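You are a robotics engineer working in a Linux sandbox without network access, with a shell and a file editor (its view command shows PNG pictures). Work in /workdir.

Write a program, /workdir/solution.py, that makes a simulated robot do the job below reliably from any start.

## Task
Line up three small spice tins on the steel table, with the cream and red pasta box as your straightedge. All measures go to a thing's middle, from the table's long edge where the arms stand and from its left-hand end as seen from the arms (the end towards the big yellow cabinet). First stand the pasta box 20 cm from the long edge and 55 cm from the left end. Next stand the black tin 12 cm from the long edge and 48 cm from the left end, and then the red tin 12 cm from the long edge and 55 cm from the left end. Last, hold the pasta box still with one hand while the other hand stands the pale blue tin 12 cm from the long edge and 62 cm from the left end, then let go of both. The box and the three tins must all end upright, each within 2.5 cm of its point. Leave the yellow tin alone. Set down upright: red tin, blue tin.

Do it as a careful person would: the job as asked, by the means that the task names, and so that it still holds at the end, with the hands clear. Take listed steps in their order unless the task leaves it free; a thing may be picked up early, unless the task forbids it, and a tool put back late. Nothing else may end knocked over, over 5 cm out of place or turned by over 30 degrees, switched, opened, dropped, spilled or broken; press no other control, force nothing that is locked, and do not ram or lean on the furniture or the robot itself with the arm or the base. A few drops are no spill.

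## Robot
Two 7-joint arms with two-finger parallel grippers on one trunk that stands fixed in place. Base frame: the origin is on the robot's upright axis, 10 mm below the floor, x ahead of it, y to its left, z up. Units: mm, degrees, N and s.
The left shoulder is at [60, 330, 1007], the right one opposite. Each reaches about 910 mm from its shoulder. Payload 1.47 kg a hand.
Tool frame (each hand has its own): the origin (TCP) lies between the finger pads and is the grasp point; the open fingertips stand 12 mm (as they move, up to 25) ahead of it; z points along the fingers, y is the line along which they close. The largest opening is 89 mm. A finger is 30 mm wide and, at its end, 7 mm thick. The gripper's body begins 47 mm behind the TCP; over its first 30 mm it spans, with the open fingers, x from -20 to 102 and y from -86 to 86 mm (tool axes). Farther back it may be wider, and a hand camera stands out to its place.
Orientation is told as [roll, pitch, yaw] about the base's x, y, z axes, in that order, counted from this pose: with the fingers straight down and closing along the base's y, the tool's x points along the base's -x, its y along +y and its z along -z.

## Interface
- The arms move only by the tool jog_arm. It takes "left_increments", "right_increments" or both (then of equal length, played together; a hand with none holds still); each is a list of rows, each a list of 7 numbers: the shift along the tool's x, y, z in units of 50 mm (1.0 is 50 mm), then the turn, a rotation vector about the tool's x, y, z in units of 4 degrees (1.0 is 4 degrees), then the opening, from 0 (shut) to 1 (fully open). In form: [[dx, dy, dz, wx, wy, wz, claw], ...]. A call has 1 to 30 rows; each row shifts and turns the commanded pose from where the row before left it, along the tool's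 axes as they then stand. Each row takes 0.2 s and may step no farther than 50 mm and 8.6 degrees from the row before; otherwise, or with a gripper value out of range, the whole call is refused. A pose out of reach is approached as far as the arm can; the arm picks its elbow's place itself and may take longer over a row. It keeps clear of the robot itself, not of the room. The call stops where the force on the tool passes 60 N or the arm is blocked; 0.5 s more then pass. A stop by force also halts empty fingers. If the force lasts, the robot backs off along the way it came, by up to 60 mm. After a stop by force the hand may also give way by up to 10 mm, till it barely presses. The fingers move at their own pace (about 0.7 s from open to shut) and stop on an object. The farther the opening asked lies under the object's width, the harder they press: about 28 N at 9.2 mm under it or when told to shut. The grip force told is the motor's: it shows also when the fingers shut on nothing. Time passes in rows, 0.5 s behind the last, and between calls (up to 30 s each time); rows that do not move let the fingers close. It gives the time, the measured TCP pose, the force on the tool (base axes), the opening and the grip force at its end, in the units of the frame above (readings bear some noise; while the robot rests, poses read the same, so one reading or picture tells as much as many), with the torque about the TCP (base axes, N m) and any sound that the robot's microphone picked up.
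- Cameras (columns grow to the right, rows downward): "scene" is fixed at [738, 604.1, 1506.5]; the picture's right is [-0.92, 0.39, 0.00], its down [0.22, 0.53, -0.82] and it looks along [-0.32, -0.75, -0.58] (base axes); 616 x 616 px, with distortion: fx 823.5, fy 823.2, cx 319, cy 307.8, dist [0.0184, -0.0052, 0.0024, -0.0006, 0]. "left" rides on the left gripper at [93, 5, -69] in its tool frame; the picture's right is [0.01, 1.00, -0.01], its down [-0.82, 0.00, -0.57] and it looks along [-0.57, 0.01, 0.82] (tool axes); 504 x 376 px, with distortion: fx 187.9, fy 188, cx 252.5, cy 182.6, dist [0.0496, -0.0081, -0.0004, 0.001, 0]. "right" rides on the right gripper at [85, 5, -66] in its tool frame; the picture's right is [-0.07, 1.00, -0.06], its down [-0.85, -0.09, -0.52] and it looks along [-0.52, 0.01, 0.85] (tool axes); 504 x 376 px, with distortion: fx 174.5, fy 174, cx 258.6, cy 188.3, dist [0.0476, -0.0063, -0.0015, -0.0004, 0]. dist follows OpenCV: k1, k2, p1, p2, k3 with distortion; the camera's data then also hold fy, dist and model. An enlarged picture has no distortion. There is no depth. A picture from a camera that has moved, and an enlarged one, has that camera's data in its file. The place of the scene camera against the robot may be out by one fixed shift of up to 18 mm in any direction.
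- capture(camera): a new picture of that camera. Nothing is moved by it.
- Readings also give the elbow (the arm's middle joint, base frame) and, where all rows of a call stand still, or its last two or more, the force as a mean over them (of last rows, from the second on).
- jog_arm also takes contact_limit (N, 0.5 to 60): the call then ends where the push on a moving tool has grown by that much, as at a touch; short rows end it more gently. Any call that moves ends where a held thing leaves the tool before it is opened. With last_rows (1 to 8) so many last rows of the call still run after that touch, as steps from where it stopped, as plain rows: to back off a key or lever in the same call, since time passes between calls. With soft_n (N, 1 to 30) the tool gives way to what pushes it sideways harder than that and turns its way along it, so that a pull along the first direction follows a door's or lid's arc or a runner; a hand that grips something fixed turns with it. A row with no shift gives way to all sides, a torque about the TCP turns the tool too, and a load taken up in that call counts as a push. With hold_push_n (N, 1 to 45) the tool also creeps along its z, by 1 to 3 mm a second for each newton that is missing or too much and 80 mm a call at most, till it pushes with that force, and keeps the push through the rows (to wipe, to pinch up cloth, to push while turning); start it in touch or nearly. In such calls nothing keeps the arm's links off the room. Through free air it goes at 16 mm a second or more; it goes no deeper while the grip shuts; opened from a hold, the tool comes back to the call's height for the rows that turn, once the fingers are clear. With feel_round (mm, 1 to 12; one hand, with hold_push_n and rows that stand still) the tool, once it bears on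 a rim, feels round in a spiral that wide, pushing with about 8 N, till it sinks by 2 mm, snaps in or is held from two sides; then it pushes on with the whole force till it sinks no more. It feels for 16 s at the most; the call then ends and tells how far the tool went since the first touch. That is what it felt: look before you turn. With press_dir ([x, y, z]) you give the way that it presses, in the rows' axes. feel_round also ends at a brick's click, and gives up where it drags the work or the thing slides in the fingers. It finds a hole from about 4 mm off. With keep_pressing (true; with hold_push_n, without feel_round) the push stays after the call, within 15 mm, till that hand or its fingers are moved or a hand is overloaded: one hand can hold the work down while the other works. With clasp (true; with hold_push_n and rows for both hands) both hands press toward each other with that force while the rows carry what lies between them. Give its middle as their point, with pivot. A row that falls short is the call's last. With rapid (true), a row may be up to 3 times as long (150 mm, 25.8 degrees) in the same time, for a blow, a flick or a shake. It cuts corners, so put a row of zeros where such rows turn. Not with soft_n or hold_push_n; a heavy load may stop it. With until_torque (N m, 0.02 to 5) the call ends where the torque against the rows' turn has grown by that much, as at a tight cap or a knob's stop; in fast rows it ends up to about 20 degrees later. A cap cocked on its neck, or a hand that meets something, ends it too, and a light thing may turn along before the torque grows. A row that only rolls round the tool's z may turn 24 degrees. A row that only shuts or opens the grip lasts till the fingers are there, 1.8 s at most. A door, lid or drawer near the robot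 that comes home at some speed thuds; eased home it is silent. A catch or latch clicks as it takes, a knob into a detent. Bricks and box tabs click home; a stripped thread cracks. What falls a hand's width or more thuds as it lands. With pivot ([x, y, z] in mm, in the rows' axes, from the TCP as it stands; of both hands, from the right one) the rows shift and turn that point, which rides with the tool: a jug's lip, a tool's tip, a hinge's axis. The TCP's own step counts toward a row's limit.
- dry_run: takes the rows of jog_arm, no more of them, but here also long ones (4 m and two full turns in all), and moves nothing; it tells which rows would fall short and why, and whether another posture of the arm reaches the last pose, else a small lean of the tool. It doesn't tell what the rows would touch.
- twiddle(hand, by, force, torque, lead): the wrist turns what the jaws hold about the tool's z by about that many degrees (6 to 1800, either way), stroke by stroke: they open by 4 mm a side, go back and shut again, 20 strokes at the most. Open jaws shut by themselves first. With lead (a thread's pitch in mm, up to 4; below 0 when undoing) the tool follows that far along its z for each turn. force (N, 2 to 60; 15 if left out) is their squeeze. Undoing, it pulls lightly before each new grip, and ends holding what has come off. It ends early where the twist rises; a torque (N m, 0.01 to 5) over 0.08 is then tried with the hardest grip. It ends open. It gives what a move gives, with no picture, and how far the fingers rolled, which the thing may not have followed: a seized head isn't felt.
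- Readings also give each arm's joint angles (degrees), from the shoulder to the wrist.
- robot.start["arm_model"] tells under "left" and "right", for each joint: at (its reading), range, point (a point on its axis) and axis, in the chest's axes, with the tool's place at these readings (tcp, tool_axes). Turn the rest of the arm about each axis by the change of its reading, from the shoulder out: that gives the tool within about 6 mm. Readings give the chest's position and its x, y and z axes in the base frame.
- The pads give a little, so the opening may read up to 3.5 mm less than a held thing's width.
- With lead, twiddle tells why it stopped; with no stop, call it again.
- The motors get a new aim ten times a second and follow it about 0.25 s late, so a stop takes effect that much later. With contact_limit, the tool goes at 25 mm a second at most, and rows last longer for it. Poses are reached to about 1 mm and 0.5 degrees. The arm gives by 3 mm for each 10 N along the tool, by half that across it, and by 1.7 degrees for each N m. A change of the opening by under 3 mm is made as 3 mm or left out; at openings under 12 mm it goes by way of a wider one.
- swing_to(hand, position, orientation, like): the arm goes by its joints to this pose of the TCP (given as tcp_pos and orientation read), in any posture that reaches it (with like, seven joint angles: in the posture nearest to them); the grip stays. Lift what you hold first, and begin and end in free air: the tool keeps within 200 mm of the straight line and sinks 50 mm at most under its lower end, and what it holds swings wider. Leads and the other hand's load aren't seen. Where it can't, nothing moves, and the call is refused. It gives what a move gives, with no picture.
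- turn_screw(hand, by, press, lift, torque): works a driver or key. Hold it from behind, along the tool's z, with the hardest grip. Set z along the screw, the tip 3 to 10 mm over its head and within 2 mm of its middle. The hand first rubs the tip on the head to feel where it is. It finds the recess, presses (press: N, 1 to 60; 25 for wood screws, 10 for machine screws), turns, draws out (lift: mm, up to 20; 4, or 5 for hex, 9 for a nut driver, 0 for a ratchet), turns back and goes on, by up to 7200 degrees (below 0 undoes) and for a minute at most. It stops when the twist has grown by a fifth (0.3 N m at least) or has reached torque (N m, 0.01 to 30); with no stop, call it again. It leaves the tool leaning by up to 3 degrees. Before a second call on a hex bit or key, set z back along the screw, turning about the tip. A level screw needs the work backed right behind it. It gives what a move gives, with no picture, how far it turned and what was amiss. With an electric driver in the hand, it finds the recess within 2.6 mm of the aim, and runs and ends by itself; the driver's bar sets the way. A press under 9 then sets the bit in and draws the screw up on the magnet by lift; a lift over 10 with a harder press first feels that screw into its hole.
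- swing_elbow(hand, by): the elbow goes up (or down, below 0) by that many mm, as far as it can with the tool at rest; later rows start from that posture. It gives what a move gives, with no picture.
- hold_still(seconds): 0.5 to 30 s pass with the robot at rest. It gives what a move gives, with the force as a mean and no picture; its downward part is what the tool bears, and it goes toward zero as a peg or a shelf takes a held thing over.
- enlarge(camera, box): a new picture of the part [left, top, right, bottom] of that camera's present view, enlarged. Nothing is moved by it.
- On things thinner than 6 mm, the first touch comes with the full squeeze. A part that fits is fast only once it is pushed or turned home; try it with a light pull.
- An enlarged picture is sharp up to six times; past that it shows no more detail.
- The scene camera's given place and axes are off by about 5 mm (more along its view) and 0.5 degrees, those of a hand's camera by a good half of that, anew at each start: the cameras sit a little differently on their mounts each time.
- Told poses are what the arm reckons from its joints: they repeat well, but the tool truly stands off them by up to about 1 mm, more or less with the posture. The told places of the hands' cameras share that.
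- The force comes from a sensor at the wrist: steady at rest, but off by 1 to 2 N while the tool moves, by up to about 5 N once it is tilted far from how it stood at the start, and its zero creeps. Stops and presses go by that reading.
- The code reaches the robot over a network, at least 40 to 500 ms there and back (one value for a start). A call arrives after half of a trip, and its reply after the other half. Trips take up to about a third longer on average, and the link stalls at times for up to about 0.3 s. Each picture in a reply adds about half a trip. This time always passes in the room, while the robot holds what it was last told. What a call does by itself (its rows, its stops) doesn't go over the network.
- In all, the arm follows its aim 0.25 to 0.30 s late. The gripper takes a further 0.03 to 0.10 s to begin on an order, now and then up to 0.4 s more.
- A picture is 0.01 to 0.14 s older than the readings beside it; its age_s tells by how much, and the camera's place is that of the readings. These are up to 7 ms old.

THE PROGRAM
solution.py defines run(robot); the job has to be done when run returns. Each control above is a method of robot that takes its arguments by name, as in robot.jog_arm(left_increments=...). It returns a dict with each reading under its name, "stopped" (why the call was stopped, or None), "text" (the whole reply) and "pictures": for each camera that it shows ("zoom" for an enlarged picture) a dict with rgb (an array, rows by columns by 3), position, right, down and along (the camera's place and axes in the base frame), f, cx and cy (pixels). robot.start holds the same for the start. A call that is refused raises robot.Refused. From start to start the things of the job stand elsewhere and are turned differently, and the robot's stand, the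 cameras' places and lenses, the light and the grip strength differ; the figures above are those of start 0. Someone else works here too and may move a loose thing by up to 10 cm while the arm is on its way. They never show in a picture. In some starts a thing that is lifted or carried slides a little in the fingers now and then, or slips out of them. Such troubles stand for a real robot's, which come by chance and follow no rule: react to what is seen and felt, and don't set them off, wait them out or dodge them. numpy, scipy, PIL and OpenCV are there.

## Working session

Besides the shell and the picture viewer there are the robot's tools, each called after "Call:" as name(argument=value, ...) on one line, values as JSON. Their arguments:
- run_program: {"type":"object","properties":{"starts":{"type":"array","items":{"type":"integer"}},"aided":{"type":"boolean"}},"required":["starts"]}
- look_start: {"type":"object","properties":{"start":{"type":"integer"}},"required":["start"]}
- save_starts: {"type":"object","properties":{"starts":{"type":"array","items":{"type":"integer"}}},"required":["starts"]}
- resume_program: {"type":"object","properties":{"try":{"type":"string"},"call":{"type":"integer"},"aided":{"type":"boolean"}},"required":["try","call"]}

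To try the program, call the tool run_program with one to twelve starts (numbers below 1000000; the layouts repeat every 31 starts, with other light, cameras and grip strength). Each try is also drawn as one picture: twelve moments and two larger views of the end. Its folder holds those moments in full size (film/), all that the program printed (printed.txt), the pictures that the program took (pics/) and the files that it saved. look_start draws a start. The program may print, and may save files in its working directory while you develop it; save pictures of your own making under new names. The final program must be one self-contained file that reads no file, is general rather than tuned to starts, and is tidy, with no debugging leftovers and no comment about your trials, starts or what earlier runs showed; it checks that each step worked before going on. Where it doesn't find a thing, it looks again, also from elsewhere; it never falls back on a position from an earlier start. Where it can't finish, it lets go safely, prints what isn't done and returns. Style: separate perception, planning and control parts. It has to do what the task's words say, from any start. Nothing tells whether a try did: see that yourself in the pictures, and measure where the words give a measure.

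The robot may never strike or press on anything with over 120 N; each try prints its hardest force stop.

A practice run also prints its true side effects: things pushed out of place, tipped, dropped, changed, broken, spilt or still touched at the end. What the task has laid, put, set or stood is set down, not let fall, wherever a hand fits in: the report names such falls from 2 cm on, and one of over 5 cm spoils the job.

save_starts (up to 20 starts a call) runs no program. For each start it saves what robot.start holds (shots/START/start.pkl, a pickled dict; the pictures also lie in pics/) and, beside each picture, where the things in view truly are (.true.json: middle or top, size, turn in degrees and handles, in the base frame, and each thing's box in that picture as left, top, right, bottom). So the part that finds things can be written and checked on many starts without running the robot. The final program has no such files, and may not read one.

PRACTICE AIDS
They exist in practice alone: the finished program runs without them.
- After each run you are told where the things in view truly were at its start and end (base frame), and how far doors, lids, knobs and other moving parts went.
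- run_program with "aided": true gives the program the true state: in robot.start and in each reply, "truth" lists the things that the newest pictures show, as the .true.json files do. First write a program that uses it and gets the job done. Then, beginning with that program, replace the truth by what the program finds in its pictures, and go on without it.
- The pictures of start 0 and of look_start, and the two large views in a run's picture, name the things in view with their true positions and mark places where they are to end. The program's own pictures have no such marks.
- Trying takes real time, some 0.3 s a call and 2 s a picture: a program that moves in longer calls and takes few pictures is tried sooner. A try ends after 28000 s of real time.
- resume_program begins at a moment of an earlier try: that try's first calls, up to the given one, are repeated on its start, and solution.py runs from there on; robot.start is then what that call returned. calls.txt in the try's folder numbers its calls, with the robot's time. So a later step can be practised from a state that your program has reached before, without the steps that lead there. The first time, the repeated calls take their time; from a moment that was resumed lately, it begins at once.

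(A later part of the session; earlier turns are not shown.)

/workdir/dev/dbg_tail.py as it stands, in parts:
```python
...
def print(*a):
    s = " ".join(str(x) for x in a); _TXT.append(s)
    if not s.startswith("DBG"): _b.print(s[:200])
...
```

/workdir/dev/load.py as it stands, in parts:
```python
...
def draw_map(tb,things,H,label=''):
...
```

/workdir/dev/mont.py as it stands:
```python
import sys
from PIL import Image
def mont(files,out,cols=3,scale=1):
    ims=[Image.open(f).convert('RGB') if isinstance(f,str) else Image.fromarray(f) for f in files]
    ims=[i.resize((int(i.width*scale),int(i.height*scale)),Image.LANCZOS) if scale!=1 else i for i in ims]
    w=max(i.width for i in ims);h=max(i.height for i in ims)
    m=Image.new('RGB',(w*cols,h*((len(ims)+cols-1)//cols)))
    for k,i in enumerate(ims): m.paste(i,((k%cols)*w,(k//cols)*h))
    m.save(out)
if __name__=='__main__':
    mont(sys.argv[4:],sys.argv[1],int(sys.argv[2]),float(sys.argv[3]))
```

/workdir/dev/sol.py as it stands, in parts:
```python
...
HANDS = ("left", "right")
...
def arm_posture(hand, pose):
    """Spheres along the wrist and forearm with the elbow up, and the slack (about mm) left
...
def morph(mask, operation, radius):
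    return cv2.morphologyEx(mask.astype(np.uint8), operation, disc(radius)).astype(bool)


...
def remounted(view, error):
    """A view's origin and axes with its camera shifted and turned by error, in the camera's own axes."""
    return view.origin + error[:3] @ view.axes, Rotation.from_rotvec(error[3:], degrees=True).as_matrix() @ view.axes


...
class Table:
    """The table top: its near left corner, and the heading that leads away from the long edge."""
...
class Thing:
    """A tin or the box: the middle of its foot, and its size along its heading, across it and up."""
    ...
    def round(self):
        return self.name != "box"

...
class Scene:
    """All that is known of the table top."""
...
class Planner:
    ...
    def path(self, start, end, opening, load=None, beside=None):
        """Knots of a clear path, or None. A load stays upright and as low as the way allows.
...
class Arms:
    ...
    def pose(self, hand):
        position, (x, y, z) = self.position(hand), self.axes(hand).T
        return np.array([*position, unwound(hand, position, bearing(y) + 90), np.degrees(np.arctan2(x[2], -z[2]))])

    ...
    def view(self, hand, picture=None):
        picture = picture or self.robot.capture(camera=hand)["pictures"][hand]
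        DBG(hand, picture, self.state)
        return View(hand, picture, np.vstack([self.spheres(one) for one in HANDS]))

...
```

View /workdir/runs/006_start2/film.png

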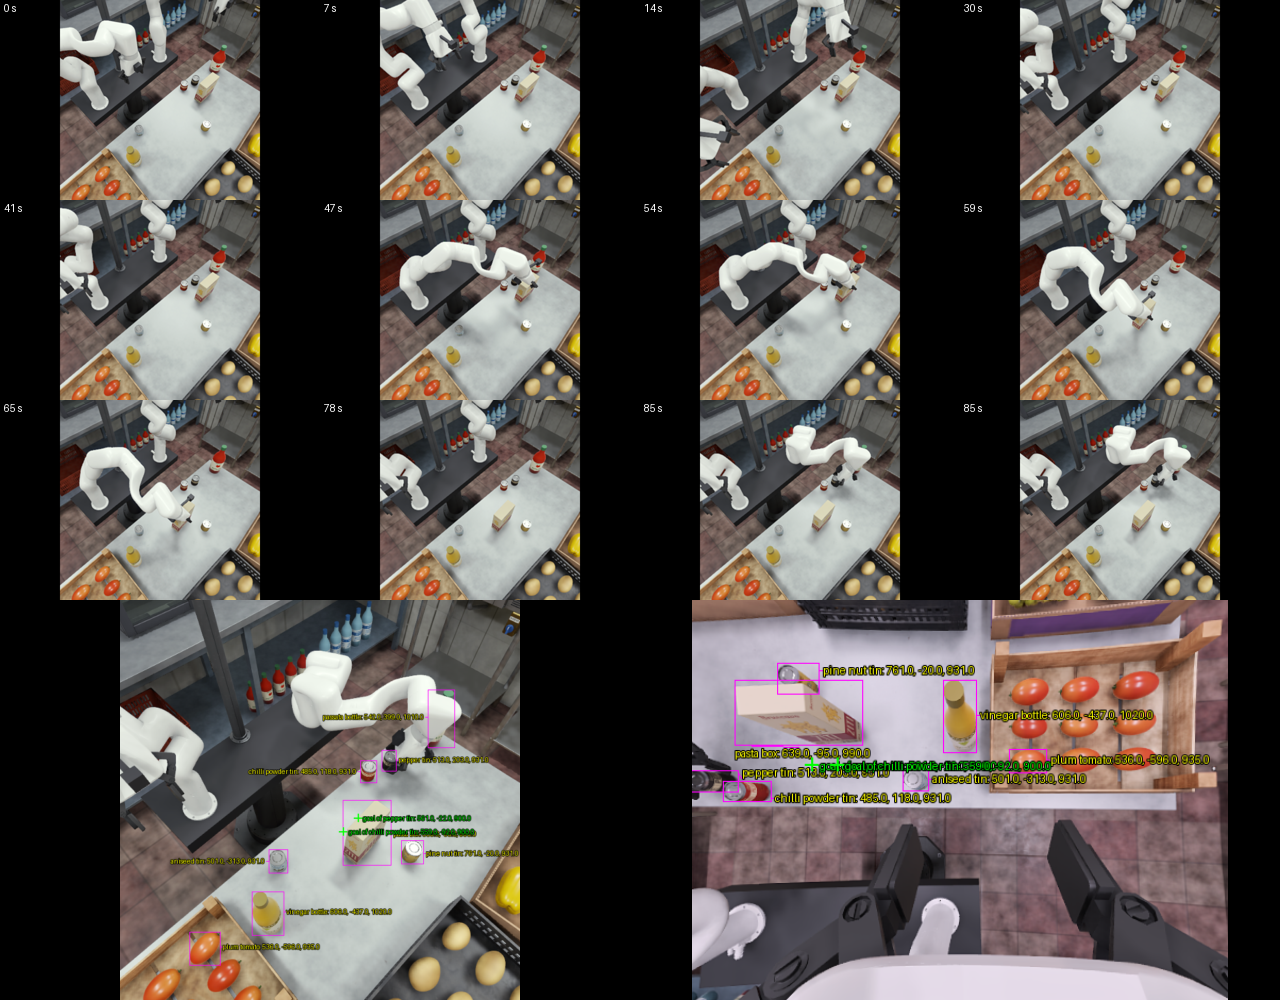

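```bash
cd /workdir && cat >> dev/load.py <<'EOF'

def runlog(d):
    return pickle.load(open(f'/workdir/runs/{d}/dbg.pkl','rb'))
sol.DBG=lambda *a: None
class FakeArms(Arms):
    def __init__(self,cams): self.camera=cams; self.asked_opening={h:89 for h in HANDS}
def run_scenes(L):
    out=[]
    for h,p,st in L:
        if h=='scene': out.append((Scene(Table(**st['table']),{n:Thing(**t) for n,t in st['things'].items()},st['heights']),st))
    return out
def run_view(L,i,correct=True):
    st=run_scenes(L)[0][1]; a=FakeArms(st['cams']); h,p,a.state=L[i]; v=a.view(h,p); v.pose=a.pose(h); v.state=a.state
    if correct: v.origin,v.axes=remounted(v,st['mounts'][h])
    return v
EOF
cat > /tmp/a.py <<'EOF'
import sys; sys.path.insert(0,'/workdir/dev')
from load import *
A=runlog('006_start0'); B=runlog('006_start2')
vs=[run_view(A,i) for i in (28,30)]+[run_view(B,i) for i in (28,30,33,36,39,41)]
ims=[]
for v in vs:
    im=v.rgb.copy(); e=morph(v.open,cv2.MORPH_GRADIENT,1); im[e]=(0,0,255); ims.append(im)
mont(ims,'dev/m0.png',3,0.9)
mont([draw_map(s.table,s.things.values(),s.heights) for s,_ in run_scenes(A)+run_scenes(B)],'dev/m1.png',2,1.2)
EOF
python3 /tmp/a.py; grep "stopped in" runs/006_start2/dbg.txt | cut -c150-
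```

```text
59.  88. -97.] stopped in row 24 (right hand): the force on the tool changed by as much as was asked; the commanded pose now lies on the row's line, as far along as the tool got
```

View /workdir/dev/m0.png

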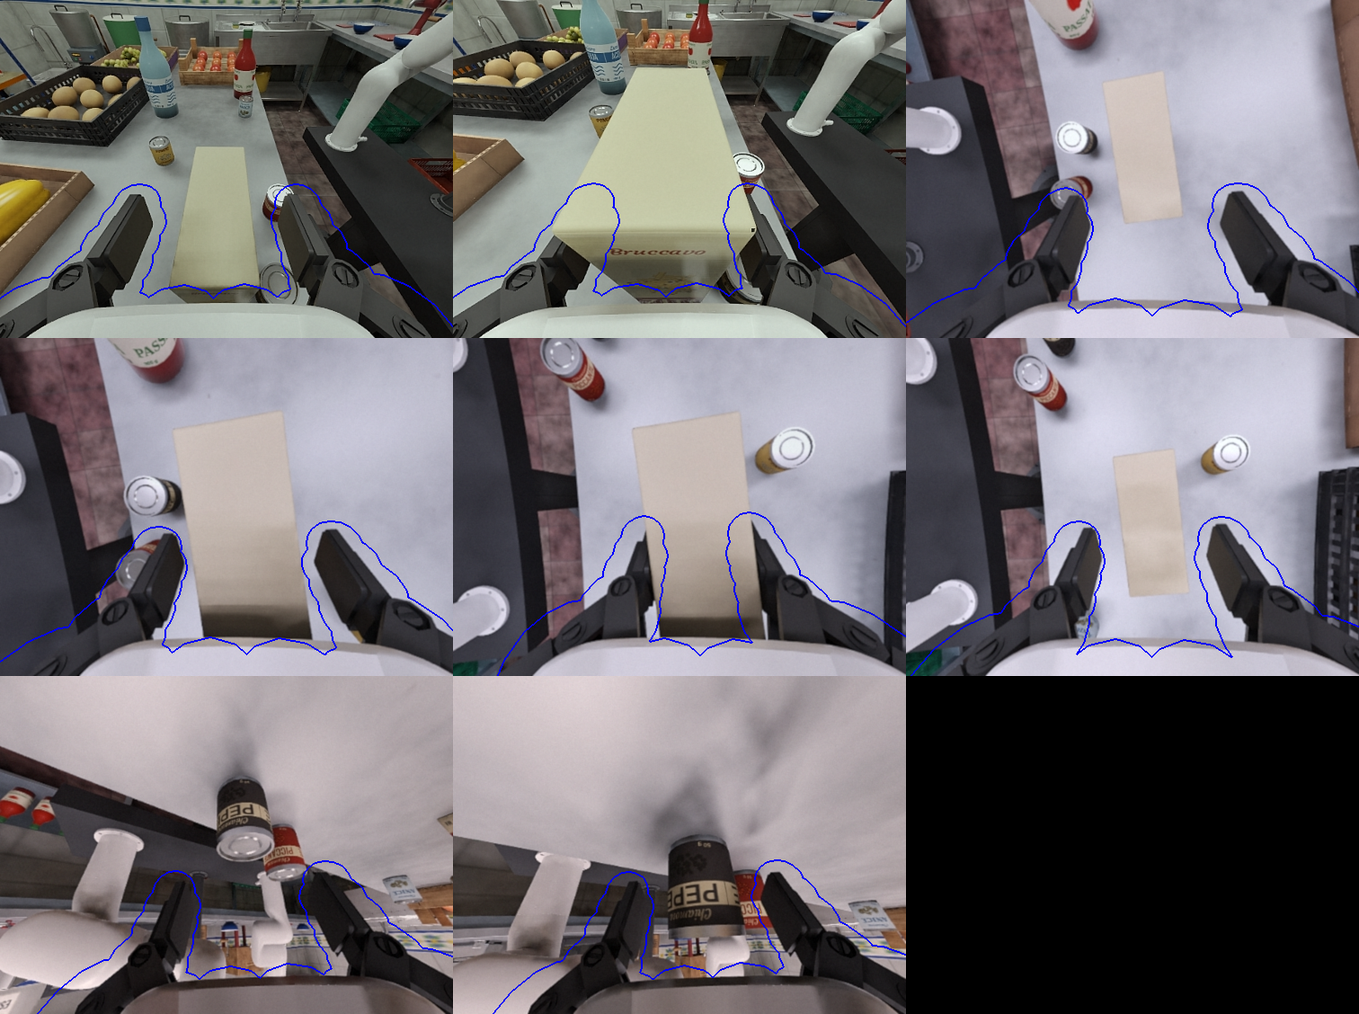

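View /workdir/dev/m1.png

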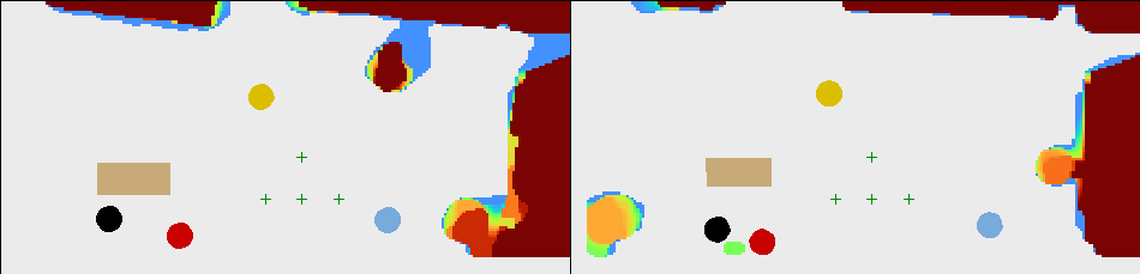

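```bash
cd /workdir && cat > /tmp/a.py <<'EOF'
import sys; sys.path.insert(0,'/workdir/dev')
from load import *
d=pickle.load(open('shots/2/start.pkl','rb')); print(d['arm_model'])
for r in ('006_start0','006_start2'):
    L=runlog(r); a=FakeArms(run_scenes(L)[0][1]['cams'])
    for h,p,st in L:
        if h=='left' and p is None or (h=='right' and p is None and st['t']>40):
            a.state=st; sp,sl=arm_posture(h,a.pose(h)); el=sp[1,:3]+(sp[5,:3]-sp[1,:3])/0.8
            print(h,np.round(a.pose(h)),np.round(st[h+'_elbow']),np.round(el-st[h+'_elbow']),round(sl),np.round(st[h+'_joint angles']))
print(st['text'])
EOF
python3 /tmp/a.py
```

```text
{'left': {'at': [-38.42, -13.5, -3.38, 102.83, -0.78, 90.62, 138.27], 'range': [[-175.0, 175.0], [-116.0, 118.0], [-175.0, 175.0], [-3.0, 181.0], [-175.0, 175.0], [-95.0, 178.0], [-175.0, 175.0]], 'point': [[60.0, 330.0, 0.0], [60.0, 330.0, 0.0], [6.4, 287.5, 284.9], [44.4, 321.6, 297.1], [298.7, 549.7, 378.5], [298.7, 549.7, 378.5], [355.5, 600.3, 281.6]], 'axis': [[0.0, 0.0, -1.0], [-0.6214, 0.7835, 0.0], [0.1829, 0.145, -0.9724], [-0.6652, 0.7465, -0.0138], [-0.7465, -0.6653, -0.0114], [-0.6654, 0.7465, -0.0001], [-0.0005, -0.0003, 1.0]], 'slides': [False, False, False, False, False, False, False], 'tcp': [355.6, 600.3, 131.8], 'tool_axes': [[-1.0, 0.0004, -0.0005], [0.0004, 1.0, 0.0003], [0.0005, 0.0003, -1.0]]}, 'right': {'at': [62.39, -27.22, -22.77, 103.65, -10.43, 101.53, -140.16], 'range': [[-175.0, 175.0], [-116.0, 118.0], [-175.0, 175.0], [-3.0, 181.0], [-175.0, 175.0], [-95.0, 178.0], [-175.0, 175.0]], 'point': [[60.0, -330.0, 0.0], [60.0, -330.0, 0.0], [-2.1, -448.7, 260.6], [35.8, -420.0, 282.7], [290.9, -225.7, 425.9], [290.9, -225.7, 425.9], [349.3, -177.0, 328.9]], 'axis': [[0.0, 0.0, 1.0], [-0.8861, 0.4635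, 0.0], [-0.212, -0.4053, 0.8893], [-0.6575, 0.7324, 0.177], [0.7526, 0.6273, 0.2], [-0.6402, 0.7682, -0.0003], [0.0003, -0.0002, -1.0]], 'slides': [False, False, False, False, False, False, False], 'tcp': [349.3, -177.1, 179.1], 'tool_axes': [[-1.0, 0.0006, -0.0003], [0.0006, 1.0, -0.0002], [0.0003, -0.0002, -1.0]]}}
left [ 372.  121. 1287.    0.   35.] [ -65.  346. 1277.] [58. 65.  8.] 149 [ 15. -34.  19. 105.  -8.  78.  33.]
left [ 362.  150. 1399.   10.   42.] [ -34.  319. 1289.] [63. 63.  9.] 75 [  7. -27.  25.  80. -16.  92.  37.]
left [ 558.   70. 1332.  -15.   35.] [ 123.  298. 1296.] [-3. -5.  0.] 43 [ 10.   4.  23.  65. -12.  78.  17.]
left [ 720.  280. 1290.  -10.   40.] [ 192.  332. 1274.] [-1. -9.  0.] 34 [-5. 16. 11. 60.  0. 64. -6.]
left [ 560.  540. 1320.  -35.   35.] [ 176.  424. 1265.] [ 1. -0. -0.] 8 [-40.  20.   2.  41.  34. 105. -60.]
left [ 363.  490. 1398.  -20.   42.] [  19.  297. 1300.] [ 16. -10.   0.] 69 [-46. -20.  -7.  76.  39. 105. -56.]
left [ 399.  470. 1341.   -0.   35.] [   3.  245. 1286.] [-24.  28.   2.] 120 [-52. -30.   8.  93.  28.  89. -37.]
left [ 620.  206. 1130.  -93.   78.] [ 220.  381. 1253.] [  2. -14.   1.] 96 [ -21.   24.   11.   86.   70.   97. -112.]
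left [ 620.  206. 1048.  -93.   78.] [ 235.  391. 1240.] [  5. -21.   1.] 88 [ -23.   29.   14.   92.   67.   93. -121.]
left [ 355.  600. 1287.    0.   35.] [ -54.  339. 1282.] [ 79. -69.  14.] 133 [ -9. -31. -30.  99.   6.  80. -39.]
left [ 360.  150. 1401.   10.   42.] [ -57.  245. 1267.] [ 87. 137.  31.] 73 [-25. -37.  33.  80.   7.  91.  22.]
left [ 559.   69. 1332.  -15.   35.] [ 136.  311. 1294.] [-14. -19.   2.] 43 [-22.   8.  62.  64. -20.  79.  20.]
left [ 720.  280. 1289.  -10.   40.] [ 200.  372. 1266.] [-10. -49.   8.] 35 [-34.  22.  54.  60. -21.  66.   4.]
left [ 561.  540. 1320.  -35.   35.] [ 160.  458. 1256.] [ 18. -33.   7.] 7 [-69.  27.  63.  42.   2. 100. -48.]
left [ 360.  493. 1400.  -20.   42.] [ 113.  273. 1294.] [-76.  16.   7.] 66 [-115.  -24.   27.   72.   66.  125.  -69.]
left [ 400.  470. 1339.    0.   35.] [ 161.  189. 1249.] [-182.   84.   39.] 121 [-118.  -44.   28.   89.   64.  116.  -59.]
right [ 618.  111. 1122.   82.   30.] [ 235. -170. 1187.] [ 13. -46.  21.] 15 [ 53.  47. -56.  44.  65.  89. -62.]
right [ 619.  143. 1056.   82.   30.] [ 221. -147. 1178.] [ 25. -57.  24.] 28 [ 59.  49. -54.  53.  65.  79. -66.]
right [ 619.  144. 1085.   82.   30.] [ 237. -156. 1172.] [ 17. -44.  20.] 15 [ 54.  50. -53.  44.  64.  84. -61.]
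right [ 639. -109. 1086.   88.   30.] [ 216. -220. 1236.] [ -0. -82.  23.] 65 [ 49.  34. -61.  72.  59.  93. -94.]
right [ 639. -109. 1057.   87.   30.] [ 209. -215. 1238.] [  4. -86.  23.] 80 [ 52.  33. -61.  78.  59.  88. -97.]
right [ 638. -110. 1121.   87.   30.] [ 221. -231. 1237.] [ -2. -71.  20.] 50 [ 45.  33. -58.  65.  58.  96. -90.]
right [ 403. -472. 1338.    0.   35.] [ -59. -423. 1264.] [ 40. 149.  24.] 120 [ 28. -39. -28.  94. -17.  85.  -4.]
left [ 514.  203. 1006.   38.  -25.] [ 245.  119. 1105.] [-67. 198. 175.] 119 [-122.  -75.   66.   86.   77.  139.    4.]
left [514. 203. 942.  38. -25.] [ 237.  100. 1073.] [-51. 214. 203.] 146 [-118.  -81.   70.   95.   80.  134.    2.]
t: 84.8
left_tcp_pos: [513.8, 202.8, 942.3]
left_orientation: [0.4, -24.8, -142.6]
left_contact_force: [-0.3, 0.0, -0.5]
left_wrist_torque: [0.01, 0.01, 0.02]
left_width: 88.8
left_grasp_force: 0.0
left_joint angles: [-117.7, -80.6, 70.0, 94.9, 79.5, 133.6, 1.9]
left_elbow: [237.0, 99.9, 1073.0]
right_tcp_pos: [403.5, -471.8, 1338.3]
right_orientation: [-0.4, 34.9, 180.0]
right_contact_force: [0.1, -0.3, -0.1]
right_wrist_torque: [0.04, 0.0, 0.03]
right_width: 74.3
right_grasp_force: 0.0
right_joint angles: [28.5, -39.0, -28.1, 94.2, -17.1, 85.0, -3.8]
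right_elbow: [-59.2, -422.0, 1263.9]
left joints allow a turn about the tool's z of: [180.0, -170.0]
chest position: [0.2, -0.1, 1007.1]
chest axes: [[1.0, 0.0, 0.0], [0.0, 1.0, 0.0], [0.0, 0.0, 1.0]]
```

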